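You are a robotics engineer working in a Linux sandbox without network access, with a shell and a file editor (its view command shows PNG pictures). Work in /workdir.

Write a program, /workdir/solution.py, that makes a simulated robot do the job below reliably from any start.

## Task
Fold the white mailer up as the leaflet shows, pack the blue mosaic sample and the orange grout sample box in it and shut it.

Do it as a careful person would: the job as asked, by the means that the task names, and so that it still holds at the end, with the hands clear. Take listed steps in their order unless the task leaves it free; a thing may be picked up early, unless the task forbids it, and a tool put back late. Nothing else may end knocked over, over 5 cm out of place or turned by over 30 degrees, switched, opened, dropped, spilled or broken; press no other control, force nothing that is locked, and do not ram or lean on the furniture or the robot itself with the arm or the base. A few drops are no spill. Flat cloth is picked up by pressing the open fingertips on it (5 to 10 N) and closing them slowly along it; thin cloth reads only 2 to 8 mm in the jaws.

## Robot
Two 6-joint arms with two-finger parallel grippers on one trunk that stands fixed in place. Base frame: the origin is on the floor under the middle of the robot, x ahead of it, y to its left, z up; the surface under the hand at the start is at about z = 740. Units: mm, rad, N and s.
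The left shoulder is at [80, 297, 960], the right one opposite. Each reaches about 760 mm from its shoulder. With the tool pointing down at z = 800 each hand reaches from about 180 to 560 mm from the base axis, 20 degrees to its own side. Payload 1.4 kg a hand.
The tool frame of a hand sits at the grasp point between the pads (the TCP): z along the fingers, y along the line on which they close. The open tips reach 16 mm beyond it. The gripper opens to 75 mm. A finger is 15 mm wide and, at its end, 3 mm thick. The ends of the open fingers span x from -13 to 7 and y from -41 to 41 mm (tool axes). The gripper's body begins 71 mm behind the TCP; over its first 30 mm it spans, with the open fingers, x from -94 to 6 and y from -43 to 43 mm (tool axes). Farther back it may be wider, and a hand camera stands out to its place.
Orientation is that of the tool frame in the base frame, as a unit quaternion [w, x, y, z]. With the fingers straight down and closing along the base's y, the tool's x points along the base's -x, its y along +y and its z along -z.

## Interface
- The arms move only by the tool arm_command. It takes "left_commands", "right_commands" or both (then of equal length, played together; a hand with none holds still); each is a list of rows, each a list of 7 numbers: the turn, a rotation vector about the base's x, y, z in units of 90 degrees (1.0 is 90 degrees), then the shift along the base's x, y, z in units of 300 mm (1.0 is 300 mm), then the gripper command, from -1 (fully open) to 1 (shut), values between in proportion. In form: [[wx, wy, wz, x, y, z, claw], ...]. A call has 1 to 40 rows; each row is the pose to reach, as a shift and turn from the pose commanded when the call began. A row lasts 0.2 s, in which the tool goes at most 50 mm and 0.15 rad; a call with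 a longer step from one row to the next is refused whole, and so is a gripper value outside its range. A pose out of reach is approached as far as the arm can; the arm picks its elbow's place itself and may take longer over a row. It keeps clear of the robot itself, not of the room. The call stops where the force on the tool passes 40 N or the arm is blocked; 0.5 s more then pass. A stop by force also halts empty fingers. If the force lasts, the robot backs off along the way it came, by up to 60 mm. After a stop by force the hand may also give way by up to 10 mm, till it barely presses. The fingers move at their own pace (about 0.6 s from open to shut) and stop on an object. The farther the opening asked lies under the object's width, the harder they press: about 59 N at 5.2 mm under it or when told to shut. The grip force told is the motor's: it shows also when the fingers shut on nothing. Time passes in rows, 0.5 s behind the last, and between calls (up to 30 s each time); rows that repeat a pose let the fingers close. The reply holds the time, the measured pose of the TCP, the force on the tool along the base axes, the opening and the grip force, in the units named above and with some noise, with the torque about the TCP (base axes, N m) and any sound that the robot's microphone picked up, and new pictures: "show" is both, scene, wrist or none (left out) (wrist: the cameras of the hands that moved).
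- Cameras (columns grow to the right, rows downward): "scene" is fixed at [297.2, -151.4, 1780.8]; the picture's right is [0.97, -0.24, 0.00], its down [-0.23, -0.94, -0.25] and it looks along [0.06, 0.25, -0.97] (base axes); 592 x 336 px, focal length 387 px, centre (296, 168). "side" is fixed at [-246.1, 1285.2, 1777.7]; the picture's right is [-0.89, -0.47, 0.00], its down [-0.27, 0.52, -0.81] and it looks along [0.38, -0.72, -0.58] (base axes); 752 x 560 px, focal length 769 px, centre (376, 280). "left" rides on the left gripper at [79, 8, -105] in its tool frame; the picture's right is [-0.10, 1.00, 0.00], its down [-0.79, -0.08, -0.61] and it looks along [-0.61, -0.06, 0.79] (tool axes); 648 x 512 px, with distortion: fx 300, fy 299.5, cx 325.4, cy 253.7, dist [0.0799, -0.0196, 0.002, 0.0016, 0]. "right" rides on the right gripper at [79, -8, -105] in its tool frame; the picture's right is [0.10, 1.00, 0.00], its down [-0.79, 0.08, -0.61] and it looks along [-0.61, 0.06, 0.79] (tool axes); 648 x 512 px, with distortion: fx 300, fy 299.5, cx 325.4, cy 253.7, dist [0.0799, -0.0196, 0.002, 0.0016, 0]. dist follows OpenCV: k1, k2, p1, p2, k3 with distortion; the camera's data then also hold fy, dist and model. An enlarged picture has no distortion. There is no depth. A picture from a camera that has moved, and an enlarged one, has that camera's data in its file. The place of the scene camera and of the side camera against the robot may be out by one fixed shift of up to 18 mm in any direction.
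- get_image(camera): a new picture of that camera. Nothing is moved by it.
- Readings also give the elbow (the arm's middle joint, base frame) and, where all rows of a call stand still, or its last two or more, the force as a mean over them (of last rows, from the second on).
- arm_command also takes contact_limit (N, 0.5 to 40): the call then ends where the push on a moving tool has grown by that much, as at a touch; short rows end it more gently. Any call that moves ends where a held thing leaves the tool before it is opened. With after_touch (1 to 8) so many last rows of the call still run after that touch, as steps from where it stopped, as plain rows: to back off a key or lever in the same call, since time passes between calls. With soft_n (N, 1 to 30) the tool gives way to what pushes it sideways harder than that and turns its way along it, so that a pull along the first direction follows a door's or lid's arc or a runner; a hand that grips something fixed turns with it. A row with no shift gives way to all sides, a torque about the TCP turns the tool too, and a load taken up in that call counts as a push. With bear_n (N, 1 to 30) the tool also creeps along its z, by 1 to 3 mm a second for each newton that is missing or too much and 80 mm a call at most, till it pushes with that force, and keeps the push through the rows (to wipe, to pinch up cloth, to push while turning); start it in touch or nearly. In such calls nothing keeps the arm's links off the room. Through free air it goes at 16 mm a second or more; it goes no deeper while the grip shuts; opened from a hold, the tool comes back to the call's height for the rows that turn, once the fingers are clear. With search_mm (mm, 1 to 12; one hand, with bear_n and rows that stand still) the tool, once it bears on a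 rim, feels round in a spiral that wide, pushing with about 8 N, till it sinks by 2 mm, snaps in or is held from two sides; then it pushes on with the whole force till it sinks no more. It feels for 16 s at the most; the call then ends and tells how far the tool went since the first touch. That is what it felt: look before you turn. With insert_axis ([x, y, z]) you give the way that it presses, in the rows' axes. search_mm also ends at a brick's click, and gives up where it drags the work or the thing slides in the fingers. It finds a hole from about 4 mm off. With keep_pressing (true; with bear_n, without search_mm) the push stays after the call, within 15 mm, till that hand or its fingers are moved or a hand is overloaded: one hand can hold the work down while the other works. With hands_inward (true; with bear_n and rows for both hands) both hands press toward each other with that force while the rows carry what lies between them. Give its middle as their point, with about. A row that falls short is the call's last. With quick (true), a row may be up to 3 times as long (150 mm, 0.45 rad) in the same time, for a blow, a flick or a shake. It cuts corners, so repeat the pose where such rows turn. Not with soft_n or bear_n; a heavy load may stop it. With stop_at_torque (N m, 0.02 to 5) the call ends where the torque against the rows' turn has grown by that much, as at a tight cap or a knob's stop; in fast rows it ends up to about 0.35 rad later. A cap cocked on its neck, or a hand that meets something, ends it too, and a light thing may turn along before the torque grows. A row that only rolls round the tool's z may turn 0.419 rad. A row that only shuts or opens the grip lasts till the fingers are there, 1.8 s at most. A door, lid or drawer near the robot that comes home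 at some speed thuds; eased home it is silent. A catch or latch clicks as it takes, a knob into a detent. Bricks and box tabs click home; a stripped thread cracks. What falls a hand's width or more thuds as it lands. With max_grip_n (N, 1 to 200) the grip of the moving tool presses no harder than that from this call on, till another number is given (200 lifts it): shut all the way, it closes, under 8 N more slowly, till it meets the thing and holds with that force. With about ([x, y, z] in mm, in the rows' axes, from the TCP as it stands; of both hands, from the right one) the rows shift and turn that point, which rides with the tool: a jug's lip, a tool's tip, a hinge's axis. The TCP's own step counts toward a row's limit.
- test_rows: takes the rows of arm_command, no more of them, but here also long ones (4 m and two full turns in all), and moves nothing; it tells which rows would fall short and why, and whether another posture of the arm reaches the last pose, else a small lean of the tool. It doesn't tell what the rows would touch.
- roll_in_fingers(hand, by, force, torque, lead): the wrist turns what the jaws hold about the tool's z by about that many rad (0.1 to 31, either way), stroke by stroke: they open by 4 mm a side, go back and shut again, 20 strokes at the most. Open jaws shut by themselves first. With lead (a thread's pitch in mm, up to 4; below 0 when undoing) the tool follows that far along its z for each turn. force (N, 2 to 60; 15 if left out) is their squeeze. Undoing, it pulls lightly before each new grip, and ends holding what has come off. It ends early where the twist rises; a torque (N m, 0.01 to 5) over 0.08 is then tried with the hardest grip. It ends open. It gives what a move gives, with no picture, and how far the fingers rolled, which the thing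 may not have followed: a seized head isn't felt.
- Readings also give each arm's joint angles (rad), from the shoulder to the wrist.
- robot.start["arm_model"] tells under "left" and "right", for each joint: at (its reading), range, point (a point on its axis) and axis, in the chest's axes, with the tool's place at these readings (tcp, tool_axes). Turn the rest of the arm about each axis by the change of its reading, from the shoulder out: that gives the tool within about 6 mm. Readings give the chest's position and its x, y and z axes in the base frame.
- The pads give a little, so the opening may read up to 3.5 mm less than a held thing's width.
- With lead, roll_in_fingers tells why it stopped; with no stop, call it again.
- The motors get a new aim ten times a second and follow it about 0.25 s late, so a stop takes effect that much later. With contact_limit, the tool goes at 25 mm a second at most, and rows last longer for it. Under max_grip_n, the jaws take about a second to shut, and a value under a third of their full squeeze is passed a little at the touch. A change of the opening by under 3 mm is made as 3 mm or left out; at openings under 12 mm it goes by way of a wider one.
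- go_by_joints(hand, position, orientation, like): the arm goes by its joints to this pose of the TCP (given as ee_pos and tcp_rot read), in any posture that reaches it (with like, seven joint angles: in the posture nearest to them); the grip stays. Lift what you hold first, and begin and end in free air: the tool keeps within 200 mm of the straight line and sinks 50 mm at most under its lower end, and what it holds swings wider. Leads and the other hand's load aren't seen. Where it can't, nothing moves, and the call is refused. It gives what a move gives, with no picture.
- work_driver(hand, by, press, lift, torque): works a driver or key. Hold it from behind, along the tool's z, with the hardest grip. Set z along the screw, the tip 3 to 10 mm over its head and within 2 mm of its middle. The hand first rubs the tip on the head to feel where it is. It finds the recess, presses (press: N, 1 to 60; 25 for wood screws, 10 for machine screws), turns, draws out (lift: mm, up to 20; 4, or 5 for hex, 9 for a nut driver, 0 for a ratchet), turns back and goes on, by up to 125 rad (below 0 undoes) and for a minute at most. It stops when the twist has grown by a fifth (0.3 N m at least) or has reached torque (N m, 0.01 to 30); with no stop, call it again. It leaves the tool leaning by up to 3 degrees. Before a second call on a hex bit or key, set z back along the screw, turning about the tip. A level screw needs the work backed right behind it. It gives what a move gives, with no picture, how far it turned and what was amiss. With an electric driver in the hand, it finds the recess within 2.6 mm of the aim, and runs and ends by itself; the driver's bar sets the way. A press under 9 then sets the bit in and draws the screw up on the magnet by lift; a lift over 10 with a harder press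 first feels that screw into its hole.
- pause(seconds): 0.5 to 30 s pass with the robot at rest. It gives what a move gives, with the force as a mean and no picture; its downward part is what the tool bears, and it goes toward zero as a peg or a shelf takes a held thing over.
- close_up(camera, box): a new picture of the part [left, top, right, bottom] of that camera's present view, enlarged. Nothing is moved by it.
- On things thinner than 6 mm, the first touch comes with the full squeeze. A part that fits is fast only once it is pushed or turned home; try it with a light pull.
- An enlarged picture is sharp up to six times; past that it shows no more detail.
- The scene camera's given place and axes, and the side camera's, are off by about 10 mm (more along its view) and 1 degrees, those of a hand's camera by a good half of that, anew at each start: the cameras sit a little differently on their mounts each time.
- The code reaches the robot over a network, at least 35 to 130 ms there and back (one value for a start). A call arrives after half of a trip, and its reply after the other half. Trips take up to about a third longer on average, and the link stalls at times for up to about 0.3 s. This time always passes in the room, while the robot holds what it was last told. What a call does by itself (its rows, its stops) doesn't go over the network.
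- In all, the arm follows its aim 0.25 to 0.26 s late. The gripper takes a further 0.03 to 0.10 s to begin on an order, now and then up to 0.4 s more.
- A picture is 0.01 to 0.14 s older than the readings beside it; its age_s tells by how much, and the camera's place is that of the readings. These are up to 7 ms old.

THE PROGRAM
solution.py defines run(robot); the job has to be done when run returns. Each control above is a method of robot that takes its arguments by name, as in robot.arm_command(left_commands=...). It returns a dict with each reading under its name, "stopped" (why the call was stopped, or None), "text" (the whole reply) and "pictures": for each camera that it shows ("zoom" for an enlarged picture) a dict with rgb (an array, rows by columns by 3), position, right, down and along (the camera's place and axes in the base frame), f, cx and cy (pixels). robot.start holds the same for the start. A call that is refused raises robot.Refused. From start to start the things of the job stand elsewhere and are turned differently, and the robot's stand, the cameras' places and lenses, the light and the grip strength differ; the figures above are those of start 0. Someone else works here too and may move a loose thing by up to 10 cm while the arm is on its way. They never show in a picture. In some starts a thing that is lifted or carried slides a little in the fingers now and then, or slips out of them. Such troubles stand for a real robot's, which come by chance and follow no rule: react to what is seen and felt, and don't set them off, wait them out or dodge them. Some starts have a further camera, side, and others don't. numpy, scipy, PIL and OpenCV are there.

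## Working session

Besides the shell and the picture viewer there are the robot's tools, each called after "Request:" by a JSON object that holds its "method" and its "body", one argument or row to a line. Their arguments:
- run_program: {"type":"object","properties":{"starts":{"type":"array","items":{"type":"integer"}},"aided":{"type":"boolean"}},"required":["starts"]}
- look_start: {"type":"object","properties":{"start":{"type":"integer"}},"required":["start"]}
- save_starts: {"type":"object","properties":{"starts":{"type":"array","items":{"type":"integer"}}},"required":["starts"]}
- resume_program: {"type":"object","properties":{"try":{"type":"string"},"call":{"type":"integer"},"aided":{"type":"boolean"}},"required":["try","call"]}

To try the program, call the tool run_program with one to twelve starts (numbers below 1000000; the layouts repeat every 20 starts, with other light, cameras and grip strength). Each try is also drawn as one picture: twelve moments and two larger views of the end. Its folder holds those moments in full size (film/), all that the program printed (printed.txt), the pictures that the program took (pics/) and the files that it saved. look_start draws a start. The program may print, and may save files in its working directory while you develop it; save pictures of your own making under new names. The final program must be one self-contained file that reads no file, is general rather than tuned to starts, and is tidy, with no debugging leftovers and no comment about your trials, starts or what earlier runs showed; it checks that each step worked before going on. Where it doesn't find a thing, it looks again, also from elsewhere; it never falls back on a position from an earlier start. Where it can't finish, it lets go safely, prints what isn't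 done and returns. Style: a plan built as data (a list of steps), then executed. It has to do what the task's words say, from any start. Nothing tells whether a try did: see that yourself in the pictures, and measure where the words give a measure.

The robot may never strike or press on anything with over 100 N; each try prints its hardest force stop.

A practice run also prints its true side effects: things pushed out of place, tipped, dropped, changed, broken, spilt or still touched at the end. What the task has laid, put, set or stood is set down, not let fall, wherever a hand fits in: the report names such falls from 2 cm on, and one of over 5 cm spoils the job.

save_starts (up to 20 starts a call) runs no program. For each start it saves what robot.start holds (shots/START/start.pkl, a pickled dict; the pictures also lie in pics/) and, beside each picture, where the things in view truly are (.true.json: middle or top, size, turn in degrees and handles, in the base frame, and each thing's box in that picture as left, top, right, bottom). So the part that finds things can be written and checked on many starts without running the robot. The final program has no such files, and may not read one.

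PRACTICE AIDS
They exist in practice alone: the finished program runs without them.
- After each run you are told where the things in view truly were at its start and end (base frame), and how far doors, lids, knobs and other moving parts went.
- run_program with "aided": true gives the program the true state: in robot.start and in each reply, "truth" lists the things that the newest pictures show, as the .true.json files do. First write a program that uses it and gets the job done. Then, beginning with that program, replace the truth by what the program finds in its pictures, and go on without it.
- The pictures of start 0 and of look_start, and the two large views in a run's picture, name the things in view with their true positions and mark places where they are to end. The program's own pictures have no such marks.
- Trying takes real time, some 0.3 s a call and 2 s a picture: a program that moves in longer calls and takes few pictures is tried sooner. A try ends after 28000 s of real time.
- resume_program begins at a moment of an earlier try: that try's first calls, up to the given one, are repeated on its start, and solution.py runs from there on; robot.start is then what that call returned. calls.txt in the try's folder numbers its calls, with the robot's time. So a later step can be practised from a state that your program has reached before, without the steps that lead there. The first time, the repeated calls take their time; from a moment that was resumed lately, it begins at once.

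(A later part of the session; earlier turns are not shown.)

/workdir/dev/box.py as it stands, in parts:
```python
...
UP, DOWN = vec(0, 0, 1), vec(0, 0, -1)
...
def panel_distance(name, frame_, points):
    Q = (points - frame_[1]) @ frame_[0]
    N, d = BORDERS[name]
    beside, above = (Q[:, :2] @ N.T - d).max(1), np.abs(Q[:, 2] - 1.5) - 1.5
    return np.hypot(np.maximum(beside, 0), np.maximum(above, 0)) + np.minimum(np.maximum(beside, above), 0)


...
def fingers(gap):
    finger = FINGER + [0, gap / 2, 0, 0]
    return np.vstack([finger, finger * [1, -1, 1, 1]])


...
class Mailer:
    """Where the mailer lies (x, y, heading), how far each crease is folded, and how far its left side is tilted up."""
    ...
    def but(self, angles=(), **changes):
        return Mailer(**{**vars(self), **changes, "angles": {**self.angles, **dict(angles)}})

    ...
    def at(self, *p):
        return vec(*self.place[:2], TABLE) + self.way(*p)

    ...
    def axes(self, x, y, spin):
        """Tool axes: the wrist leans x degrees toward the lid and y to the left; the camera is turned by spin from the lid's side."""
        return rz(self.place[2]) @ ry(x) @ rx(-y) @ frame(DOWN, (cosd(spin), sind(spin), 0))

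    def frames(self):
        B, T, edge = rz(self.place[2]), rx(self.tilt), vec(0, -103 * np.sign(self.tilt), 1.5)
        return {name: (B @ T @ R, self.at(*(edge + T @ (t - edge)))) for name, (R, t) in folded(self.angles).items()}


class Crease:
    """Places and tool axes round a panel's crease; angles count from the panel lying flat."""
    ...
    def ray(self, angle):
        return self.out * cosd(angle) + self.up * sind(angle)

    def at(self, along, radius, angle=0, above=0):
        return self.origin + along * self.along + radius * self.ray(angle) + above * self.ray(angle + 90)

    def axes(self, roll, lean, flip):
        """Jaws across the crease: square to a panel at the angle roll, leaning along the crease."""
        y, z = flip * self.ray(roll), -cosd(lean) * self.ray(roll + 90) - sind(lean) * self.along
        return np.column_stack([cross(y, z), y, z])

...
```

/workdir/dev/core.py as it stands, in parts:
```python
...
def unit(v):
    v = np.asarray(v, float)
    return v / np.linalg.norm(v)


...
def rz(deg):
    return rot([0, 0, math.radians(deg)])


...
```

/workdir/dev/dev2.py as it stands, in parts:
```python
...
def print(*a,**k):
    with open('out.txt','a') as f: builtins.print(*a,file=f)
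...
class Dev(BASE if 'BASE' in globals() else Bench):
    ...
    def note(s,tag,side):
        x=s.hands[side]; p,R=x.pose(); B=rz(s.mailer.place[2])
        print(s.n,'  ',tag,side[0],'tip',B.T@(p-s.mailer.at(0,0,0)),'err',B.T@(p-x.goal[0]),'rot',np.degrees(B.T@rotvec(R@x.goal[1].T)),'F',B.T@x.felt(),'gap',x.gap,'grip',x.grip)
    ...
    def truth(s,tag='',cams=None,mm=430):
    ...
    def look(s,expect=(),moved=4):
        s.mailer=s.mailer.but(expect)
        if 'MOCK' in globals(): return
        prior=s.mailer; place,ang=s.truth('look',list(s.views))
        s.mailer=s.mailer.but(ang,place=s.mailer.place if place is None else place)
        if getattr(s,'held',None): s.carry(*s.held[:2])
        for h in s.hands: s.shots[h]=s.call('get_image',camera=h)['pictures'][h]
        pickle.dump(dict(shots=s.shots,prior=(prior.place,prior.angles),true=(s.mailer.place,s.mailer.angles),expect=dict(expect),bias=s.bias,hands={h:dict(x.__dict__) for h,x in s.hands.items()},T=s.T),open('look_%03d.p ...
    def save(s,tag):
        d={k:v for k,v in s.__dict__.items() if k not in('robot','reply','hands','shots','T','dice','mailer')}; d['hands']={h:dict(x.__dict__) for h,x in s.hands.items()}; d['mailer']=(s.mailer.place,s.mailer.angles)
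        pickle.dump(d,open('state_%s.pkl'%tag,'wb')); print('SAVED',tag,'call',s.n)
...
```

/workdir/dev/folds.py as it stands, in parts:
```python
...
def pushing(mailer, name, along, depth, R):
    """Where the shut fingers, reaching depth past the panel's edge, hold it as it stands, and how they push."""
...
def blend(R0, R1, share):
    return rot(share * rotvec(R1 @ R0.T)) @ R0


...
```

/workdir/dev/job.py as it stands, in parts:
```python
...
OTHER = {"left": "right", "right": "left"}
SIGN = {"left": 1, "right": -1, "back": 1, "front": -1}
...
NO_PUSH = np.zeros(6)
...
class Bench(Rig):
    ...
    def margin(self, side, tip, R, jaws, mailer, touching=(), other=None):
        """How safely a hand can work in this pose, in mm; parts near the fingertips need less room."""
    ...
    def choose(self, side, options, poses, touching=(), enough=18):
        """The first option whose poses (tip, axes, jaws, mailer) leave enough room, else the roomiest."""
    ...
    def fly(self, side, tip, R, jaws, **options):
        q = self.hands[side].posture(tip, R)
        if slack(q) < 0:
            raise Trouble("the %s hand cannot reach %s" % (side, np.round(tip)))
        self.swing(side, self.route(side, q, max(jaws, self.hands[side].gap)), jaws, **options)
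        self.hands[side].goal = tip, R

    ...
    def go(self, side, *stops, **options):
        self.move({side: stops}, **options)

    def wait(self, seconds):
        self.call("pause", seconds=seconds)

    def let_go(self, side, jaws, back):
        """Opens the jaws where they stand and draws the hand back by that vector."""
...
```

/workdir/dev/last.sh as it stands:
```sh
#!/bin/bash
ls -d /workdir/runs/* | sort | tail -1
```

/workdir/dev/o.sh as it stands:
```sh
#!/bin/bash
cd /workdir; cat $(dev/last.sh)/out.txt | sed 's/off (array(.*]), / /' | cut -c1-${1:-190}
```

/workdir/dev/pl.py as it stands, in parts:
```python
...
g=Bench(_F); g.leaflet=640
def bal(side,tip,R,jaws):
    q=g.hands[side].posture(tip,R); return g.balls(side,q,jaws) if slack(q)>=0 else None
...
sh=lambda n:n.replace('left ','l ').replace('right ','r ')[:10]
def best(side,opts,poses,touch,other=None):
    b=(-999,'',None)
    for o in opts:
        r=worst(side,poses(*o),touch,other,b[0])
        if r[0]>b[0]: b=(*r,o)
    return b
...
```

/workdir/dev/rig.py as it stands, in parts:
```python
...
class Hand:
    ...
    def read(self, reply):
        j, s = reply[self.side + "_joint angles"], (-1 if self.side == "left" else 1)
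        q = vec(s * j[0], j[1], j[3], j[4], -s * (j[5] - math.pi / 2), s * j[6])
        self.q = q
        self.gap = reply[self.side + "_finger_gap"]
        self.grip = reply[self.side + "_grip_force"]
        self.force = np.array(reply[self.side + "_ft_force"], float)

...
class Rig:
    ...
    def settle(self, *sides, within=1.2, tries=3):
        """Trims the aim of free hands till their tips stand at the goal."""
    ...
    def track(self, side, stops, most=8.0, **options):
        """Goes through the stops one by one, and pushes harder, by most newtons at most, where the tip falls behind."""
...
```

View /workdir/runs/051_start3/film.png

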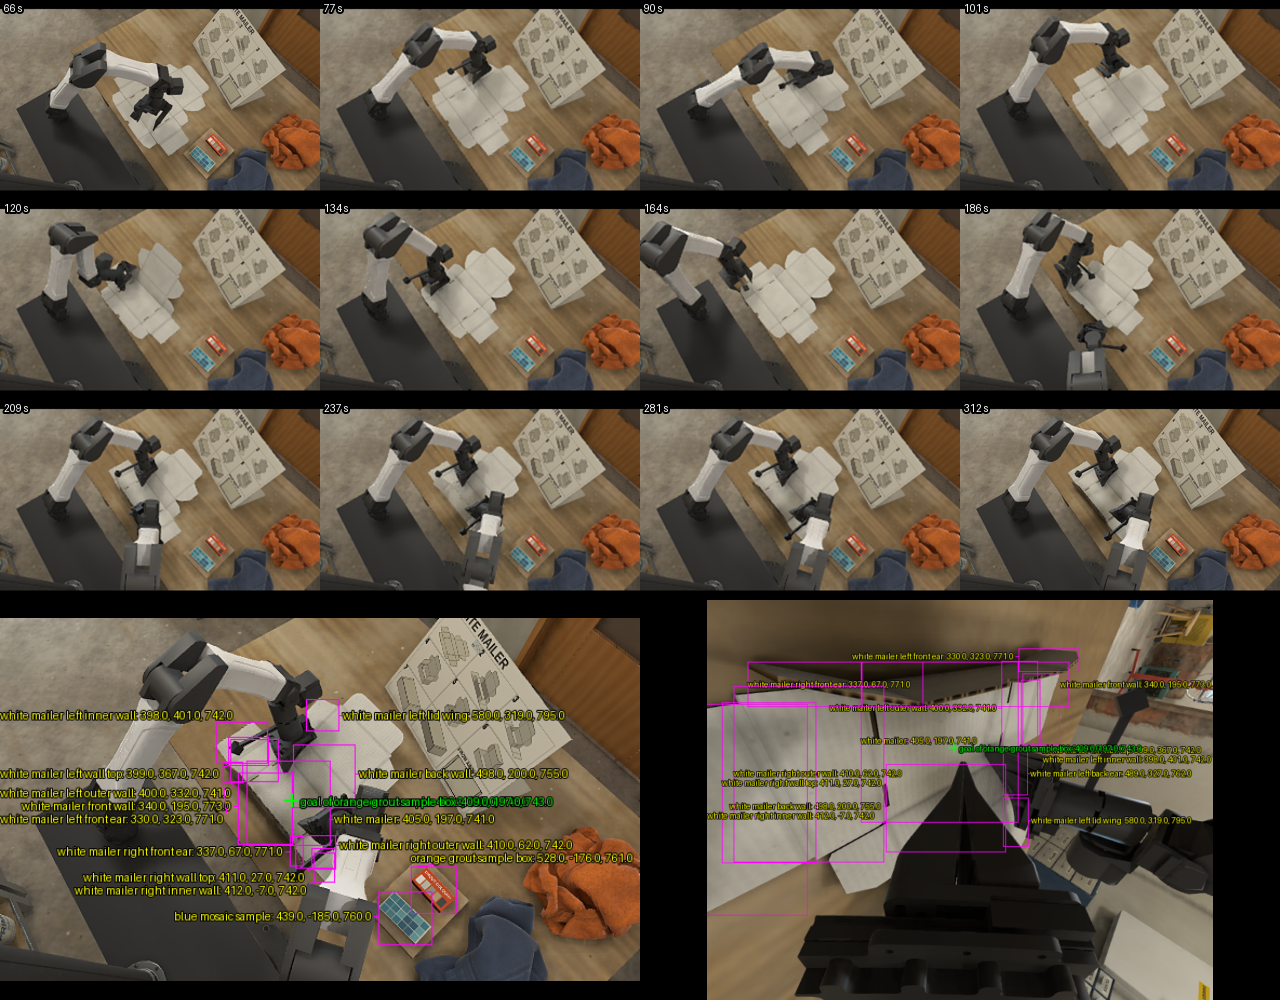

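```bash
cd /workdir/dev
cat > x2.py <<'E'
def sweep(g,side,name,along,depth,angles,opts,extra=(),hold=3):
    m=g.mailer
    def course(first,last):
        R0,R1=[m.axes(*o) for o in(first,last)]
        for k,a in enumerate(angles):
            st,R=m.but({name:a}),blend(R0,R1,k/(len(angles)-1)); yield *pushing(st,name,along,depth,R),R,st
    o=g.choose(side,opts,lambda *o:[(t,R,0,st) for t,_,R,st in course(*o)],(name,),12)
    stops=[(t,R,0,f) for t,f,R,_ in course(*o)]; c=Crease(m,name); t,R=stops[0][:2]; b=t-10*c.ray(angles[0]+90)
    g.fly(side,b-45*R[:,2],R,0); g.go(side,(b,),step=20,rest=0)
    for s in stops:
        g.track(side,[s],3,step=12); g.truth('',['scene'])
    for f in extra:
        g.go(side,(None,None,None,f*unit(stops[-1][3])),rest=2); g.note('push %d'%f,side); g.truth('',['scene'])
    g.wait(hold)
    g.let_go(side,0,-70*stops[-1][1][:,2]-20*c.ray(angles[-1]+90)); g.look()
def exp(g):
    a=g.mailer.angles['right front ear']
    sweep(g,'right','right front ear',-86,14,np.r_[a,10,35,60,85,105,120,135,145,155],product([(-25,-45,180),(-15,-45,180)],[(8,-35,180),(0,-35,180)]))
    g.wait(10); g.truth('free',['scene']); g.save('w')
    R=g.mailer.axes(8,-30,180)
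    for a in (82,77,72,66):
        c=Crease(g.mailer,'front'); p=c.at(-30,55,100,8)
        if a==82: g.fly('right',p+40*UP,R,0)
        g.go('right',(p,R)); g.go('right',(c.at(-30,55,a,7.5),R,0,(88-a)*0.08*c.ray(a-90)),step=6); g.settle('right'); g.truth('pushed %d'%a,['scene'])
        g.go('right',(c.at(-30,55,100,8),R,0,NO_PUSH),step=5); g.wait(1); g.truth('  free',['scene'])
E
./mk2.sh x2.py ../runs/051_start3/state_w.pkl && python3 dry2.py 3 | tail -5; cat mk2.sh dry2.py pl.py
```

```text
3 0s 9 ['!! call 178 platform 12 hands 99']
#!/bin/bash
# mk2.sh exp.py [state.pkl]
cd /workdir/dev; cat core.py vis.py rig.py calib.py box.py job.py folds.py dev2.py $1 > /workdir/solution.py
if [ -n "$2" ]; then python3 -c "
import sys,base64,zlib,pickle
b=open('$2','rb').read(); print('resume at call',pickle.loads(b)['n'],file=sys.stderr); print('STATE=%r'%base64.b64encode(zlib.compress(b)))" >> /workdir/solution.py; fi
python3 -m py_compile /workdir/solution.py
# dry run of solution.py on an ideal robot. dry2.py [-v] [-d] [layout numbers]  (-d draws /tmp/m.png at each note)
import sys,os,importlib.util,numpy as np,time,pickle,json,glob
os.makedirs('/tmp/dry',exist_ok=True); os.chdir('/tmp/dry')
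sp=importlib.util.spec_from_file_location('solution','/workdir/solution.py'); S=importlib.util.module_from_spec(sp); sp.loader.exec_module(S); S.MOCK=True
exec(open('/workdir/dev/draw.py').read(),S.__dict__)
class Fake:
    start={}
    def __getattr__(s,n): return lambda **k: {'text':'','stopped':None,'pictures':{}}
class Any(float):
    __lt__=__gt__=__le__=__ge__=lambda s,o: s.ok
def send(g,aims,**o):
    g.n+=1; n=max(map(len,aims.values())); last={s:h.aim for s,h in g.hands.items()}; wp=wh=99; g.secs=getattr(g,'secs',0)+.6
    for k in range(n):
        nxt={s:(aims[s][min(k,len(aims[s])-1)][0] if s in aims else last[s]) for s in last}
        g.secs+=.2*max(S.rows_between(s,last[s],nxt[s]) for s in aims)
        m=1+int(max(np.abs(nxt[s]-last[s]).max() for s in last)/0.08)
        for t in np.arange(1,m+1)/m:
            B={s:S.arm_balls(s,last[s]+t*(nxt[s]-last[s]),g.hands[s].gap) for s in last}; a,b=B.values()
            wp=min(wp,min((S.block_distance(B[s][:,:3],(-100,-450,795),(160,450,860))-B[s][:,3]).min() for s in aims))
            wh=min(wh,(S.cdist(a[:,:3],b[:,:3])-a[:,None,3]-b[None,:,3]).min())
        last=nxt
    if wp<15 or wh<12: S.print('!! call',g.n,'platform %.0f hands %.0f'%(wp,wh))
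    for s,a in aims.items():
        h=g.hands[s]; h.aim,h.jaws=a[-1]; h.gap=max(h.jaws,0); h.q=h.posture(*h.goal); h.aim=h.q.copy(); h.grip=12
        if h.jaws<=0:
            who=[f.function for f in __import__('inspect').stack(0)]; h.gap=next((v for k,v in S.MOCKGAP.items() if k in who),0); h.grip=50
def touch(g,side,way,far,*a,**k):
    h=g.hands[side]; g.move({side:[(h.goal[0]+way*min(far,6),None)]}); return True
S.Rig.send=send; S.Rig.touch=touch
if not hasattr(S,'MOCKGAP'): S.MOCKGAP={}
S.MOCKGAP={'raise_wall':55,'take_wall':2.5,'turn_wall':2.5,'pin':2.5,'hold_back':2.5,'roll_side':9,'pack':48,'shift':9,'hold_side':9,'bend':2.5,**S.MOCKGAP}
ims=[]; note=S.Dev.note
def note2(g,tag,side):
    if '-v' in sys.argv: note(g,tag,side)
    if '-d' in sys.argv: ims.append(S.draw(g.mailer,{s:(h.q,h.gap) for s,h in g.hands.items()},*getattr(S,'VIEW',(150,28)),size=380,text=tag))
S.Dev.note=note2
for n in [int(a) for a in sys.argv[1:] if a[0]!='-'] or [3]:
    if os.path.exists('out.txt'): os.remove('out.txt')
    F=Fake(); F.start=pickle.load(open(f'/workdir/shots/{n}/start.pkl','rb'))
    F.start['truth']=[t for f in glob.glob(f'/workdir/shots/{n}/pics/*.true.json') for t in json.load(open(f))['things']]
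    if hasattr(S,'STATE'): sys.modules['solution']=S
    t=time.time(); S.run(F); o=open('out.txt').read() if os.path.exists('out.txt') else ''
    if '-v' in sys.argv: print(o)
    else:
        ch=[l.split() for l in o.split('\n') if l.startswith('   choose')]
        print(n,'%.0fs'%(time.time()-t),' '.join(c[2]+(':'+''.join(c[3:5])[2:9].strip("',(") if int(c[2])<8 else '') for c in ch),[l for l in o.split('\n') if l.startswith('!!') or 'Error' in l or 'Trouble:' in l])
if ims: S.sheet(ims[-20:],5 if len(ims)>8 else 4)
# offline planning on the current code: exec(open('pl.py').read())
exec(''.join(open('/workdir/dev/'+f).read() for f in('core.py','vis.py','rig.py','calib.py','box.py','job.py','folds.py','draw.py')))
import pickle
np.set_printoptions(precision=1,suppress=True,linewidth=200)
class _F: start=pickle.load(open('/workdir/shots/3/start.pkl','rb'))
g=Bench(_F); g.leaflet=640
def bal(side,tip,R,jaws):
    q=g.hands[side].posture(tip,R); return g.balls(side,q,jaws) if slack(q)>=0 else None
def worst(side,poses,touch=(),other=None,floor=-1e9):
    w=(1e9,'')
    for p in poses:
        w=min(w,g.margin(side,*p,touch,other))
        if w[0]<floor: break
    return round(float(w[0]),1),w[1]
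def pic(m,arms,az=150,el=28,text='',**k):
    return draw(m,{s:(g.hands[s].posture(t,R),j) for s,(t,R,j) in arms.items()},az,el,text=text,**k)
sh=lambda n:n.replace('left ','l ').replace('right ','r ')[:10]
def best(side,opts,poses,touch,other=None):
    b=(-999,'',None)
    for o in opts:
        r=worst(side,poses(*o),touch,other,b[0])
        if r[0]>b[0]: b=(*r,o)
    return b
E4=lambda e,sides=('left','right'):{a+' '+b+' ear':e for a in sides for b in('front','back')}resume at call 177
```

Request:
{"method": "resume_program", "body": {
  "try": "051_start3",
  "call": 177,
  "aided": true
}}

```text
start 3: the program ran to its end; ended at 342 s after 31 calls; force stops 0; side effects: sample mailer is still touched; picture: runs/052_start3/film.png
truly, at the start (base frame, mm): white mailer middle [397.0, 145.0, 741.0], turned -91.0 degrees; blue mosaic sample middle [439.0, -185.0, 760.0], turned -83.0 degrees; white mailer inside top [401.0, 145.0, 743.0], turned -91.0 degrees; orange grout sample box middle [528.0, -176.0, 761.0], turned -88.0 degrees; white mailer front wall middle [302.0, 147.0, 741.0], turned to 0.0 degrees (shut 90.0, open 0.0); white mailer left front ear middle [305.0, 275.0, 741.0], turned to -0.0 degrees (shut 90.0, open 0.0); white mailer left outer wall middle [400.0, 280.0, 741.0], turned to 0.0 degrees (shut 90.0, open 0.0); white mailer left wall top middle [400.0, 314.0, 741.0], turned to 0.0 degrees (shut 90.0, open 0.0); white mailer back wall middle [493.0, 143.0, 741.0], turned to -0.0 degrees (shut 90.0, open 0.0); white mailer left back ear middle [494.0, 271.0, 741.0], turned to 0.0 degrees (shut 90.0, open 0.0); white mailer right front ear middle [300.0, 18.0, 741.0], turned to -0.0 degrees (shut 90.0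, open 0.0); white mailer left inner wall middle [401.0, 349.0, 741.0], turned to 0.0 degrees (shut 90.0, open 0.0); white mailer right outer wall middle [394.0, 10.0, 741.0], turned to 0.0 degrees (shut 90.0, open 0.0); blue work shorts middle [514.0, -368.0, 772.0], its own corners (two of the hem, then the upper outer ends) [[554.0, -320.0, 741.0], [444.0, -340.0, 741.0], [427.0, -317.0, 766.0], [557.0, -277.0, 745.0]], the middle of its top edge [429.0, -360.0, 785.0], 20% lying open; white mailer right wall top middle [393.0, -25.0, 741.0], turned to 0.0 degrees (shut 90.0, open 0.0); white mailer right back ear middle [489.0, 14.0, 741.0], turned to 0.0 degrees (shut 90.0, open 0.0)
truly, at the end (base frame, mm): white mailer middle [416.0, 227.0, 741.0], turned -85.0 degrees; blue mosaic sample middle [439.0, -185.0, 760.0], turned -83.0 degrees; white mailer inside top [420.0, 227.0, 743.0], turned -85.0 degrees; orange grout sample box middle [528.0, -176.0, 761.0], turned -88.0 degrees; white mailer right front ear middle [382.0, 104.0, 773.0], turned to 47.5 degrees (shut 90.0, open 0.0); white mailer left outer wall middle [404.0, 361.0, 742.0], turned to 0.7 degrees (shut 90.0, open 0.0); white mailer left back ear middle [493.0, 361.0, 762.0], turned to 16.8 degrees (shut 90.0, open 0.0); white mailer back wall middle [508.0, 235.0, 755.0], turned to 24.8 degrees (shut 90.0, open 0.0); white mailer right wall top middle [430.0, 58.0, 742.0], turned to 1.1 degrees (shut 90.0, open 0.0); white mailer right outer wall middle [427.0, 92.0, 742.0], turned to 0.0 degrees (shut 90.0, open 0.0); white mailer right inner wall middle [433.0, 23.0, 742.0], turned to 0.1 degrees (shut 90.0, open 0.0); white mailer left wall top middle [401.0, 396.0, 742.0], turned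 to 0.8 degrees (shut 90.0, open 0.0); white mailer front wall middle [351.0, 221.0, 773.0], turned to 87.7 degrees (shut 90.0, open 0.0); white mailer left front ear middle [335.0, 349.0, 771.0], turned to -10.9 degrees (shut 90.0, open 0.0); white mailer left inner wall middle [399.0, 430.0, 743.0], turned to 0.0 degrees (shut 90.0, open 0.0); white mailer right back ear middle [518.0, 106.0, 754.0], turned to -0.0 degrees (shut 90.0, open 0.0)
truly, parts that move: white mailer front wall turns from 90 (shut) to 0 (open) degrees: 0 at the start, 0 to 147.8 on the way, 87.7 at the end; white mailer left front ear turns from 90 (shut) to 0 (open) degrees: -0 at the start, -31.2 to 13.7 on the way, -10.9 at the end; white mailer left outer wall turns from 90 (shut) to 0 (open) degrees: 0 at the start, -4.3 to 1.7 on the way, 0.7 at the end; white mailer left wall top turns from 90 (shut) to 0 (open) degrees: 0 at the start, 0 to 3.5 on the way, 0.8 at the end; white mailer back wall turns from 90 (shut) to 0 (open) degrees: -0 at the start, -0 to 25.4 on the way, 24.8 at the end; white mailer left back ear turns from 90 (shut) to 0 (open) degrees: 0 at the start, 0 to 16.8 on the way, 16.8 at the end; white mailer right front ear turns from 90 (shut) to 0 (open) degrees: -0 at the start, -31.2 to 86.1 on the way, 47.5 at the end; white mailer left inner wall turns from 90 (shut) to 0 (open) degrees: 0 at the start, 0 to 0 on the way, 0 at the end
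```

```bash
cd /workdir/dev; ./o.sh 170
```

```text
   choose right 9 ('trunk', ((-15, -45, 180), (8, -35, 180)))
180    track [-0.9 -0.3  0.1] r tip [-100.7 -135.6   24.1] err [7.5 1.6 2.5] rot [ 0.3 -1.8 -0.4] F [-0.3 -2.1  1.5] gap 0.0 grip 22.1
181 t=0  box [405.5 202.4   3.2]  741.0, 0) B=25.1 F=87.4 LBE=16.8 LFE=-10.9 RFE=-8.6
182    track [-0.6  0.  -0.8] r tip [ -72.1 -146.3   28.4] err [6.6 2.4 5.5] rot [ 0.9 -1.5 -0.4] F [-0.2 -1.3  0.4] gap 0.0 grip 22.6
183 t=0  box [405.5 202.4   3.2]  741.0, 0) B=25.1 F=87.7 LBE=16.8 LFE=-10.9 RFE=13.2
184    track [ 1.1  0.4 -0.9] r tip [ -56.2 -143.4   26.1] err [-8.   0.4  1.9] rot [0.6 1.4 1.2] F [ 1.9  0.4 -0.4] gap 0.0 grip 22.2
185 t=0  box [405.5 202.4   3.2]  742.0, 0) B=25.1 F=94.6 LBE=16.8 LFE=-10.9 RFE=26.7
186    track [ 1.2  2.2 -1.6] r tip [ -51.1 -141.4   28.9] err [-22.5 -13.4   3.8] rot [-1.6  6.   0.2] F [ 3.4  7.5 -4.8] gap 0.0 grip 22.3
187 t=0  box [405.5 202.4   3.2]  743.0, 1) B=25.1 F=100.7 LBE=16.8 LFE=-10.9 RFE=30.6 RO=-4.5 RT=3.5
188    track [ 0.5  2.5 -1.6] r tip [ -30.5 -130.5   30.4] err [-10.5 -22.6   4.9] rot [-2.3  5.2 -1. ] F [ 2.2 11.2 -8.2] gap 0.0 grip 21.8
189 t=0  box [414.5 214.4   7. ]  744.0, 1) B=25.0 F=101.8 LBE=16.8 LFE=-10.9 RFE=31.3 RO=-5.5 RT=4.2
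190    track [ 0.3  2.6 -1.5] r tip [ -30.7 -130.1   31.1] err [-10.8 -37.5   5.6] rot [-4.7  7.1 -2.1] F [  2.   15.6 -11. ] gap 0.0 grip 22.1
191 t=0  box [415.5 214.4   7. ]  745.0, 2) B=25.0 F=104.1 LBE=16.8 LFE=-10.9 RFE=32.0 RO=-7.3 RT=5.6
192    track [ 0.1  2.6 -1.5] r tip [ -27.5 -115.6   31.2] err [ -4.7 -33.5   5.9] rot [-4.4  4.9 -2. ] F [ 1.2 13.8 -9. ] gap 0.0 grip 22.0
193 t=0  box [417.5 229.4   7.1]  744.0, 1) B=24.9 F=101.8 LBE=16.8 LFE=-10.9 RFE=32.4 RO=-5.8 RT=4.5
194    track [-0.1  2.6 -1.4] r tip [ -28.8 -114.9   32.4] err [ -0.4 -42.6   7.3] rot [-4.9  5.4 -2.9] F [ -0.3  16.1 -10.4] gap 0.0 grip 21.9
195 t=0  box [417.5 229.4   7.1]  744.0, 1) B=24.9 F=101.5 LBE=16.8 LFE=-10.9 RFE=32.8 RO=-5.7 RT=4.5
196    track [-0.2  2.6 -1.5] r tip [ -32.4 -111.9   33.7] err [  1.1 -45.3   8.9] rot [-5.6  5.2 -3.1] F [ -0.8  16.2 -10.3] gap 0.0 grip 22.5
197 t=0  box [417.5 231.4   7. ]  741.0, 0) B=24.9 F=92.8 LBE=16.8 LFE=-10.9 RFE=46.4
198    track [ 0.5  2.7 -0.4] r tip [-44.9 -74.5  19.4] err [ -5.3 -12.9  -5.2] rot [-2.7  1.7 -0.2] F [-0.4  4.4 -0.5] gap 0.0 grip 22.0
199 t=0  box [416.5 232.4   6.1]  741.0, 0) B=24.8 F=90.3 LBE=16.8 LFE=-10.9 RFE=85.8
204 t=0 look box [416.5 232.4   6.1]  741.0, 0) B=24.8 F=87.7 LBE=16.8 LFE=-10.9 RFE=47.5
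208 t=0 free box [416.5 232.4   6.1]  741.0, 0) B=24.8 F=87.7 LBE=16.8 LFE=-10.9 RFE=47.5
SAVED w call 208
Traceback (most recent call last):
  File "solution.py", line 1176, in run
    try: exp(g)
         ~~~^^^
  File "solution.py", line 1200, in exp
    if a==82: g.fly('right',p+40*UP,R,0)
              ~~~~~^^^^^^^^^^^^^^^^^^^^^
  File "solution.py", line 763, in fly
    raise Trouble("the %s hand cannot reach %s" % (side, np.round(tip)))
<run_path>.Trouble: the right hand cannot reach [373. 198. 834.]
```

```bash
cd /workdir/runs; for r in 043 044 049; do echo == $r; grep -h " B=" ${r}_start3/out.txt | sed 's/box \[[^]]*\]//; s/off (array([^)]*),//' | cut -c1-130; done; grep -n "def bend\|def hold_back\|def over" -r ../dev/old | head
```

```text
== 043
64 t=0 look   742.0, 0) B=58 LBE=18
80 t=0 bent   747.0, 3) B=140 LBE=-9 RBE=-5 RFE=3 RO=3
87 t=0 look   741.0, 0) B=81
142 t=0 look   747.0, 5) B=76 F=86 LBE=-2 LFE=11
== 044
155 t=0 look   743.0, 1) B=76 F=91 LBE=-2 LFE=17
164 t=0 ear   742.0, 0) B=76 F=91 LBE=-2 LFE=110
176 t=0 ear   742.0, 0) B=74 F=91 LBE=114 LFE=62
201 t=0 under   741.0, 0) B=74 F=90 LBE=64 LFE=62 LI=14 LO=4 LT=16
216 t=0 roll   741.0, 0) B=74 F=90 LBE=87 LFE=86 LI=9 LT=141
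219 t=0 roll   741.0, 0) B=74 F=90 LBE=87 LFE=87 LI=8 LT=143
222 t=0 roll   741.0, 0) B=74 F=90 LBE=86 LFE=85 LI=7 LT=142
225 t=0 closed   741.0, 0) B=74 F=90 LBE=64 LFE=90 LT=83
== 049
83 t=0 look   742.0, 0) B=27.1 LBE=17.6
```

```bash
cd /workdir/dev
cat > dp.py <<'E'
exec(open('/workdir/dev/pl.py').read())
GRID=list(product(range(-60,61,15),range(-75,76,15),np.arange(67.5,293,22.5)))
def tip_on(m,name,along,radius,R,gap=0):
    c,a=Crease(m,name),m.angles[name]; way=c.ray(a+90); b=fingers(gap); b=b[b[:,2]>-5]
    return c.at(along,radius,a,-1.5)-way*((b[:,:3]@R.T)@way+b[:,3]).max()
def lead(m,name,tip,R,gap=0):
    b=fingers(gap); b=b[b[:,2]<-12]; return ((panel_distance(name,m.frames()[name],tip+b[:,:3]@R.T)-b[:,3])/-b[:,2]).min()
def dp(side,stages,touch,other=None,cap=18,grid=GRID,strict=None,show=True):
    """stages: list of (mailer, fn(R)->(tip,jaws)); strict: per stage name of panel where the tip must lead"""
    Rs=np.array([Mailer((0,0,0)).axes(*o) for o in grid]); D=np.degrees(np.arccos(np.clip((np.einsum('aij,bij->ab',Rs,Rs)-1)/2,-1,1)))
    T=np.where(D<33,0.002*D+1e-4*D*D,1e6); M=[]; W=[]
    for k,(m,fn) in enumerate(stages):
        fr=m.frames(); m.frames=lambda fr=fr:fr; row=[]; why=[]
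        for R in Rs:
            R=rz(m.place[2])@R; tip,jaws=fn(R); v,w=g.margin(side,tip,R,jaws,m,touch,other)
            if v>-10 and strict and strict[k]:
                v,w=min((v,w),(14+150*lead(m,strict[k],tip,R,jaws),'lead'))
            row.append(v); why.append(w)
        M.append(row); W.append(why)
    M=np.array(M); C=np.exp(np.clip((cap-M)/5,-1,12)); acc=C[0]; back=[]
    for c in C[1:]:
        t=acc[:,None]+T*10; back.append(t.argmin(0)); acc=t.min(0)+c
    p=[acc.argmin()]
    for b in back[::-1]: p.append(b[p[-1]])
    p=p[::-1]
    if show: print(' | '.join('%d,%d,%d:%.0f%s'%(*grid[i],M[k,i],'' if M[k,i]>=cap else sh(W[k][i])) for k,i in enumerate(p)))
    return [grid[i] for i in p]
def ear_stages(m,name,angles,h=16,r=45):
    sg=SIGN[name.split()[1]]
    return [(m.but({name:a}),lambda R,a=a:(tip_on(m.but({name:a}),name,sg*(64+h),r,R),0)) for a in angles]
E
cat > /tmp/t1.py <<'E'
exec(open('/workdir/dev/dp.py').read())
A=[-10,25,55,85,110,130,148]
m=Mailer((405,202,3),{'front':88,'back':25}); n='right front ear'
import time; t=time.time()
dp('right',ear_stages(m,n,A),(n,),strict=[None,n,n,n,n,n,n]); print(time.time()-t)
for side,pl in(('left',(395,205,0)),('right',(370,270,0))):
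  m=Mailer(pl,{'front':88,'back':87}); c=Crease(m,'front'); o=OTHER[side]
  al,le,fl=(66,15,-1) if o=='left' else (-68,-40,1)
  ob=bal(o,c.at(al,36,88),c.axes(-2,le,fl),3)
  if ob is None: ob=bal(o,c.at(al,36,88),c.axes(-2,le,-fl),3)
  n=side+' back ear'; print(n); dp(side,ear_stages(m,n,A),(n,),ob,strict=[None,n,n,n,n,n,n])
  m=m.but({n:85}); n=side+' front ear'; print(n); dp(side,ear_stages(m,n,A,30),(n,),ob)
E
python3 /tmp/t1.py
```

```text
-15,-30,135:35 | -15,-30,135:18 | -15,-30,135:43 | -15,-30,135:43 | -15,-30,135:36 | 0,-30,157:39 | 0,-30,157:23
5.51118016242981
left back ear
-15,45,202:36 | -15,45,202:26 | -15,45,202:34 | -30,45,225:29 | -30,45,225:25 | -30,30,247:19 | -45,30,247:17l front ea
left front ear
0,30,270:39 | 0,30,270:40 | 0,30,270:38 | 0,30,270:38 | 0,30,270:31 | 0,30,270:22 | 15,30,270:18
right back ear
-15,-45,157:36 | -15,-45,157:26 | -45,-45,135:24 | -45,-45,135:24 | -45,-45,135:24 | -45,-45,135:17r wing | -45,-30,112:17r front ea
right front ear
15,-45,292:37 | 15,-45,292:38 | 15,-45,292:38 | 15,-45,292:36 | 15,-45,292:21 | 15,-45,292:21 | 15,-45,292:21
```

```bash
cd /workdir/dev; cat > x2.py <<'E'
def tip_on(m,name,along,radius,R,gap=0):
    c,a=Crease(m,name),m.angles[name]; way=c.ray(a+90); b=fingers(gap); b=b[b[:,2]>-5]
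    return c.at(along,radius,a,-1.5)-way*((b[:,:3]@R.T)@way+b[:,3]).max()
def exp(g):
    m=g.mailer; n='right front ear'; c=Crease(m,n); side='right'
    R0,R1=m.axes(-15,-30,135),m.axes(0,-30,157); stops=[]
    for a in (-14,10,35,60,85,105,120,135,145,155):
        R=blend(R0,R1,np.clip((a-100)/35,0,1)); h=np.interp(a,(0,90,150),(16,26,16))
        stops.append((tip_on(m.but({n:a}),n,-64-h,43,R),R,0,c.ray(a+90)*1.2*(0.4*max(a,0)+8.6)/43))
    t,R=stops[0][:2]; b=t-10*c.ray(76)
    g.fly(side,b-45*R[:,2],R,0); g.go(side,(b,),step=20,rest=0)
    for s in stops:
        g.track(side,[s],2,step=12); g.truth('',['scene'])
    g.wait(8); g.truth('held',['scene'])
    g.go(side,*[s[:3]+(NO_PUSH,) for s in stops[-3:2:-2]],step=12); g.let_go(side,0,-70*R[:,2]); g.look(); g.save('w')
    R=g.mailer.axes(5,-35,180); c=Crease(g.mailer,'front'); p=c.at(-20,55,100,9)
    g.fly('right',p+40*UP,R,0)
    for a in (83,79,75,70,64):
        g.go('right',(p,R)); g.go('right',(c.at(-20,55,a,7.5),R,0,(88-a)*0.08*c.ray(a-90)),step=6); g.settle('right'); g.truth('pushed %d'%a,['scene'])
        g.go('right',(p,R,0,NO_PUSH),step=5); g.truth('  free',['scene'])
E
./mk2.sh x2.py ../runs/051_start3/state_w.pkl && python3 dry2.py 3 | tail -5
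```

```text
3 0s  []resume at call 177
```

Request:
{"method": "resume_program", "body": {
  "try": "051_start3",
  "call": 177,
  "aided": true
}}

```text
start 3: the program ran to its end; ended at 380 s after 71 calls; force stops 0; side effects: sample mailer is still touched; picture: runs/053_start3/film.png
truly, at the start (base frame, mm): white mailer middle [397.0, 145.0, 741.0], turned -91.0 degrees; blue mosaic sample middle [439.0, -185.0, 760.0], turned -83.0 degrees; white mailer inside top [401.0, 145.0, 743.0], turned -91.0 degrees; orange grout sample box middle [528.0, -176.0, 761.0], turned -88.0 degrees; white mailer front wall middle [302.0, 147.0, 741.0], turned to 0.0 degrees (shut 90.0, open 0.0); white mailer left front ear middle [305.0, 275.0, 741.0], turned to -0.0 degrees (shut 90.0, open 0.0); white mailer left outer wall middle [400.0, 280.0, 741.0], turned to 0.0 degrees (shut 90.0, open 0.0); white mailer left wall top middle [400.0, 314.0, 741.0], turned to 0.0 degrees (shut 90.0, open 0.0); white mailer back wall middle [493.0, 143.0, 741.0], turned to -0.0 degrees (shut 90.0, open 0.0); white mailer left back ear middle [494.0, 271.0, 741.0], turned to 0.0 degrees (shut 90.0, open 0.0); white mailer right front ear middle [300.0, 18.0, 741.0], turned to -0.0 degrees (shut 90.0, open 0.0); white mailer left inner wall middle [401.0, 349.0, 741.0], turned to 0.0 degrees (shut 90.0, open 0.0); white mailer right outer wall middle [394.0, 10.0, 741.0], turned to 0.0 degrees (shut 90.0, open 0.0); blue work shorts middle [514.0, -368.0, 772.0], its own corners (two of the hem, then the upper outer ends) [[554.0, -320.0, 741.0], [444.0, -340.0, 741.0], [427.0, -317.0, 766.0], [557.0, -277.0, 745.0]], the middle of its top edge [429.0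, -360.0, 785.0], 20% lying open; white mailer right wall top middle [393.0, -25.0, 741.0], turned to 0.0 degrees (shut 90.0, open 0.0); white mailer right back ear middle [489.0, 14.0, 741.0], turned to 0.0 degrees (shut 90.0, open 0.0)
truly, at the end (base frame, mm): white mailer middle [405.0, 197.0, 741.0], turned -88.0 degrees; blue mosaic sample middle [439.0, -185.0, 760.0], turned -83.0 degrees; white mailer inside top [409.0, 197.0, 743.0], turned -88.0 degrees; orange grout sample box middle [528.0, -176.0, 761.0], turned -88.0 degrees; white mailer front wall middle [330.0, 195.0, 771.0], turned to 70.4 degrees (shut 90.0, open 0.0); white mailer right front ear middle [361.0, 99.0, 780.0], turned to 96.7 degrees (shut 90.0, open 0.0); white mailer left back ear middle [489.0, 327.0, 762.0], turned to 16.8 degrees (shut 90.0, open 0.0); white mailer left outer wall middle [400.0, 332.0, 741.0], turned to 0.0 degrees (shut 90.0, open 0.0); white mailer back wall middle [498.0, 200.0, 755.0], turned to 25.1 degrees (shut 90.0, open 0.0); white mailer left wall top middle [399.0, 367.0, 742.0], turned to 0.8 degrees (shut 90.0, open 0.0); white mailer left front ear middle [323.0, 323.0, 769.0], turned to -7.3 degrees (shut 90.0, open 0.0); white mailer right outer wall middle [409.0, 62.0, 742.0], turned to 0.1 degrees (shut 90.0, open 0.0); white mailer left inner wall middle [398.0, 401.0, 742.0], turned to 0.0 degrees (shut 90.0, open 0.0); white mailer left lid wing middle [580.0, 318.0, 795.0], turned to 0.1 degrees (shut 90.0, open 0.0); white mailer lid middle [583.0, 203.0, 794.0], turned to -0.6 degrees (shut 90.0, open 0.0); white mailer right wall top middle [411.0, 27.0, 742.0], turned to 0.1 degrees (shut 90.0, open 0.0)
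truly, parts that move: white mailer front wall turns from 90 (shut) to 0 (open) degrees: 0 at the start, 0 to 87.5 on the way, 70.4 at the end; white mailer left front ear turns from 90 (shut) to 0 (open) degrees: -0 at the start, -10.9 to -0 on the way, -7.3 at the end; white mailer left outer wall turns from 90 (shut) to 0 (open) degrees: 0 at the start, 0 to 0 on the way, 0 at the end; white mailer left wall top turns from 90 (shut) to 0 (open) degrees: 0 at the start, 0 to 0.8 on the way, 0.8 at the end; white mailer back wall turns from 90 (shut) to 0 (open) degrees: -0 at the start, -0 to 25.1 on the way, 25.1 at the end; white mailer left back ear turns from 90 (shut) to 0 (open) degrees: 0 at the start, 0 to 16.8 on the way, 16.8 at the end; white mailer right front ear turns from 90 (shut) to 0 (open) degrees: -0 at the start, -14 to 162.7 on the way, 96.7 at the end; white mailer left inner wall turns from 90 (shut) to 0 (open) degrees: 0 at the start, 0 to 0 on the way, 0 at the end
```

```bash
cd /workdir/dev; ./o.sh 150
```

```text
180    track [0.1 0.2 0. ] r tip [ -87.1 -140.3   15.4] err [-1.6 -1.2 -1.2] rot [-0.5  0.3 -0. ] F [-0.  -1.3  2.1] gap 0.0 grip 22.3
181 t=0  box [405.5 202.4   3.2]  741.0, 0) B=25.1 F=87.5 LBE=16.8 LFE=-10.9 RFE=-3.9
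182    track [ 0.1 -0.4  0.4] r tip [ -67.  -142.9   17.8] err [-1.2  1.  -0.7] rot [ 0.1 -0.   0.4] F [-0.1 -1.7  1.7] gap 0.0 grip 22.1
183 t=0  box [405.5 202.4   3.2]  741.0, 0) B=25.1 F=87.5 LBE=16.8 LFE=-10.9 RFE=13.5
184    track [ 0.6 -0.2  0.4] r tip [ -50.3 -138.7   19.5] err [-5.6 -0.4 -2.7] rot [0.1 0.9 0.7] F [ 0.6 -0.8  0.8] gap 0.0 grip 22.6
185 t=0  box [405.5 202.4   3.2]  741.0, 0) B=25.1 F=87.5 LBE=16.8 LFE=-10.9 RFE=29.6
186    track [ 0.5 -0.3  0.5] r tip [ -35.1 -125.5   22.6] err [-5.1 -0.3 -3.1] rot [-0.6  1.  -0. ] F [ 0.9  1.3 -0.8] gap 0.0 grip 21.7
187 t=0  box [405.5 202.4   3.2]  741.0, 0) B=25.1 F=87.5 LBE=16.8 LFE=-10.9 RFE=54.5
188    track [ 0.4 -0.   0.3] r tip [ -26.9 -110.4   26.2] err [-4.  -0.9 -2.6] rot [-0.5  0.7  0.1] F [ 0.6  2.  -1.3] gap 0.0 grip 22.3
189 t=0  box [405.5 202.4   3.2]  741.0, 0) B=25.1 F=86.2 LBE=16.8 LFE=-10.9 RFE=81.8
190    track [ 0.3 -0.1 -0.3] r tip [-23.4 -93.4  28.7] err [-1.5  1.8  1.9] rot [0.2 0.1 0.6] F [-0.5  2.  -0.7] gap 0.0 grip 22.1
191 t=0  box [405.5 202.4   3.2]  741.0, 0) B=25.1 F=85.4 LBE=16.8 LFE=-10.9 RFE=106.0
192    track [ 0.1 -0.2 -0.3] r tip [-24.7 -82.1  26.8] err [-0.3  2.3  2.6] rot [0.4 0.1 0.3] F [-0.9  1.1 -0. ] gap 0.0 grip 22.4
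193 t=0  box [405.5 202.4   3.2]  741.0, 0) B=25.1 F=82.8 LBE=16.8 LFE=-10.9 RFE=119.2
194    track [ 0.6 -0.5 -0.3] r tip [-33.8 -71.1  23.9] err [-4.3  3.3  2.4] rot [0.6 0.5 0.7] F [-1.3  1.  -0.5] gap 0.0 grip 23.2
195 t=0  box [405.5 202.4   3.2]  741.0, 0) B=25.1 F=81.2 LBE=16.8 LFE=-10.9 RFE=137.8
196    track [ 0.7 -0.6  0. ] r tip [-39.4 -65.7  20.6] err [-5.1  3.   0.9] rot [0.5 0.6 0.6] F [-0.9  1.6 -2. ] gap 0.0 grip 22.4
197 t=0  box [405.5 202.4   3.2]  741.0, 0) B=25.1 F=80.8 LBE=16.8 LFE=-10.9 RFE=148.7
198    track [ 1.1 -0.4  0.2] r tip [-49.1 -62.4  17.5] err [-8.9  1.6 -1.1] rot [0.3 1.4 0.9] F [-0.7  1.2 -1.3] gap 0.0 grip 22.0
199 t=0  box [405.5 202.4   3.2]  741.0, 0) B=25.1 F=80.8 LBE=16.8 LFE=-10.9 RFE=161.9
201 t=0 held box [405.5 202.4   3.2]  741.0, 0) B=25.1 F=80.8 LBE=16.8 LFE=-10.9 RFE=162.7
206 t=0 look box [405.5 202.4   3.2]  741.0, 0) B=25.1 F=80.8 LBE=16.8 LFE=-10.9 RFE=96.7
SAVED w call 208
215 t=0 pushed 83 box [405.5 202.4   3.1]  741.0, 0) B=25.1 F=80.4 LBE=16.8 LFE=-10.9 RFE=96.7
217 t=0   free box [405.5 202.4   3.1]  741.0, 0) B=25.1 F=80.4 LBE=16.8 LFE=-10.9 RFE=96.7
223 t=0 pushed 79 box [405.5 202.4   3.2]  741.0, 0) B=25.1 F=77.1 LBE=16.8 LFE=-10.9 RFE=96.7
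225 t=0   free box [405.5 202.4   3.2]  741.0, 0) B=25.1 F=77.1 LBE=16.8 LFE=-10.9 RFE=96.7
231 t=0 pushed 75 box [405.5 202.4   3.2]  741.0, 0) B=25.1 F=72.0 LBE=16.8 LFE=-10.9 RFE=96.7
233 t=0   free box [405.5 202.4   3.2]  741.0, 0) B=25.1 F=72.0 LBE=16.8 LFE=-10.9 RFE=96.7
239 t=0 pushed 70 box [405.5 202.4   3.2]  741.0, 0) B=25.1 F=70.3 LBE=16.8 LFE=-10.9 RFE=96.7
241 t=0   free box [405.5 202.4   3.2]  741.0, 0) B=25.1 F=70.3 LBE=16.8 LFE=-10.9 RFE=96.7
246 t=0 pushed 64 box [405.5 202.4   3.2]  741.0, 0) B=25.1 F=65.4 LBE=16.8 LFE=-7.3 RFE=96.7
248 t=0   free box [405.5 202.4   3.2]  741.0, 0) B=25.1 F=70.4 LBE=16.8 LFE=-7.3 RFE=96.7
```

```bash
cd /workdir/dev
cat ../runs/049_start3/out.txt | tail -12 | cut -c1-190; ls old; grep -n "^def " old/folds5.py; sed -n '/^def bend_back/,/^def [a-z]/p;/^def roll_side/,$p' old/folds5.py; sed -n 60,88p ../runs/043_start3/out.txt | head -0; grep -n "^6[0-9] \|^7[0-9] \|^8[0-9] " ../runs/043_start3/out.txt | cut -c1-190
```

```text
83 t=0 look box [387.5 302.4  -6.5] off (array([-28.4,   9.8,   6. ]), 742.0, 0) B=27.1 LBE=17.6
SAVED bent call 85
   choose left 3 ('table', (-10, 10, 135))
TEXT 86 ['stopped in row 16 (left hand): the force on the tool passed its limit at 40 N (the readings are from after the stop); the commanded pose is now the measured one'] stopped in row 16
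^^^^^^^^^^^^^^^^^^^^^^^^^^^^^^^^^^^^^^^^^^^^^^^^^^^^^^^^^^^^^^
  File "solution.py", line 328, in swing
    self.send({side: aims + aims[-1:]}, **options)
    ~~~~~~~~~^^^^^^^^^^^^^^^^^^^^^^^^^^^^^^^^^^^^^
  File "solution.py", line 293, in send
    raise Trouble("the arm was stopped: " + halted)
<run_path>.Trouble: the arm was stopped: stopped in row 16 (left hand): the force on the tool passed its limit at 40 N (the readings are from after the stop); the commanded pose is now the m

an1.py
an10.py
an11.py
an2.py
an3.py
an4.py
an5.py
an6.py
an7.py
an8.py
an9.py
base.py
box.py
cal.pkl
calib.py
core.py
dbg.py
draw.py
dry.py
e1.py
e10.py
e11.py
e12.py
e13.py
e14.py
e15.py
e16.py
e17.py
e18.py
e19.py
e2.py
e20.py
e3.py
e4.py
e5.py
e6.py
e7.py
e8.py
e9.py
folds5.py
kin.py
lg.py
mk.sh
mont.py
ortho.py
pin.py
plan0.py
rig.py
vis.py
vis0.py
wr.py
9:def jaw(crease, roll, inner, gap):
14:def pinch_ear(bench, wall):
50:def raise_wall(bench, wall, top, place):
97:def take_wall(bench, side, wall, options, angles):
122:def turn_wall(bench, side, wall, angle, place=None, press=4.0):
139:def break_back_wall(bench):
153:def hold_front_wall(bench, side):
158:def meet(mailer, name, start, way, R):
166:def pushing(mailer, name, along, depth, R):
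175:def blend(R0, R1, share):
179:def pin(bench, side, force=12.0):
192:def fold_ear(bench, side, wall):
221:def raise_side(bench, side):
258:def roll_side(bench, side):
def roll_side(bench, side):
    """One finger holds the outer wall upright while the other rolls the inner wall over the ears till its tabs click in."""
    hand, (outer, top, inner) = bench.hands[side], [side + " " + name for name in ("outer", "top", "inner")]
    crease, parts = Crease(bench.mailer, outer), (outer, top, inner, side + " front ear", side + " back ear")
    done = bench.mailer.but(dict.fromkeys(parts, 90))

    def stop(out, up, roll, gap, inward, down, lean, flip):
        return crease.at(0, out, 0, up) - crease.ray(roll) * gap / 2, crease.axes(roll, lean, flip), gap, down * DOWN - inward * crease.out

    option = bench.choose(side, product((-24, -30, -18), FLIPS), lambda *option: [(*stop(*key, *option)[:3], done) for key in ROLL_OVER], parts, 12)
    for key in ROLL_OVER:
        crease = Crease(bench.feel(), outer)
        bench.go(side, stop(*key, *option), step=10, turn=4, rest=0)
        bench.note("roll %d %d" % key[2:4], side)
        bench.truth("roll", ["scene"])
    bench.go(side, (crease.at(0, -3.5, 0, 36), None, 0, 3 * DOWN), step=5, rest=4, max_grip_n=15)
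    bench.note("closed", side)
    bench.truth("closed")
    bench.mailer = done
3:62    raised l tip [123.5 247.6  29.9] err [-0.7 -0.3 -1.6] rot [ 0.2  0.5 -0.2] F [-1.8  0.5  1.5] gap 54.9 grip 46.2
4:64 t=0 look box [421.5 291.4 -12.5] off (array([ 1.5,  1.4, -1.5]), 742.0, 0) B=58 LBE=18
7:72    face grip r tip [  84.  -144.9   42.2] err [-5.3  0.1 -0.1] rot [0.1 0.9 0.6] F [ 0.1  0.1 -0.9] gap 1.8 grip 54.0
8:74    taken 57 shift -4.9 r tip [  89.8 -145.1   41.4] err [0. 0. 0.] rot [0. 0. 0.] F [ 0.   0.1 -0.6] gap 1.8 grip 54.3
9:79    bent r tip [  29.5 -143.9   35.9] err [ 6.7  1.2 10.6] rot [ 1.6 -1.2 -1.3] F [ -2.4   2.  -10.3] gap 2.6 grip 59.4
10:80 t=0 bent box [418.5 293.4 -11.6] off (array([1.8, 0.9, 0.9]), 747.0, 3) B=140 LBE=-9 RBE=-5 RFE=3 RO=3
11:87 t=0 look box [421.5 294.4 -12.2] off (array([4.8, 1.9, 0.3]), 741.0, 0) B=81
```

```bash
cd /workdir/dev; cat > /tmp/t2.py <<'E'
exec(open('/workdir/dev/dp.py').read())
g.leaflet=600
def poses(pl,a0):
    def f(al,r,lean,flip):
        out=[]
        for a in (a0,60,90,120,148):
            m=Mailer(pl,{'back':a}); c=Crease(m,'back'); R=c.axes(a-90,lean,flip); out.append((c.at(al,r,a),R,3,m))
        c=Crease(m,'back'); m=Mailer(pl,{'back':a0}); R=c.axes(a0-90,lean,flip)
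        out+=[(c.at(al,r,a0)-b*R[:,2],R,30,m) for b in(0,70)]
        return out
    return f
T=('lid','right wing','back','right back ear')
for a0 in (30,45,58):
  for pl in [(x,y,h) for x in(340,380) for y in(150,220,290) for h in(0,-20,-35)]:
    b=best('right',product((-90,-100),(85,100,115),(-55,-62,-70,-78),(-1,)),poses(pl,a0),T)
    if b[0]>6: print(a0,pl,b)
E
python3 /tmp/t2.py
```

```text
58 (380, 290, 0) (12.3, 'reach', (-90, 115, -78, -1))
```

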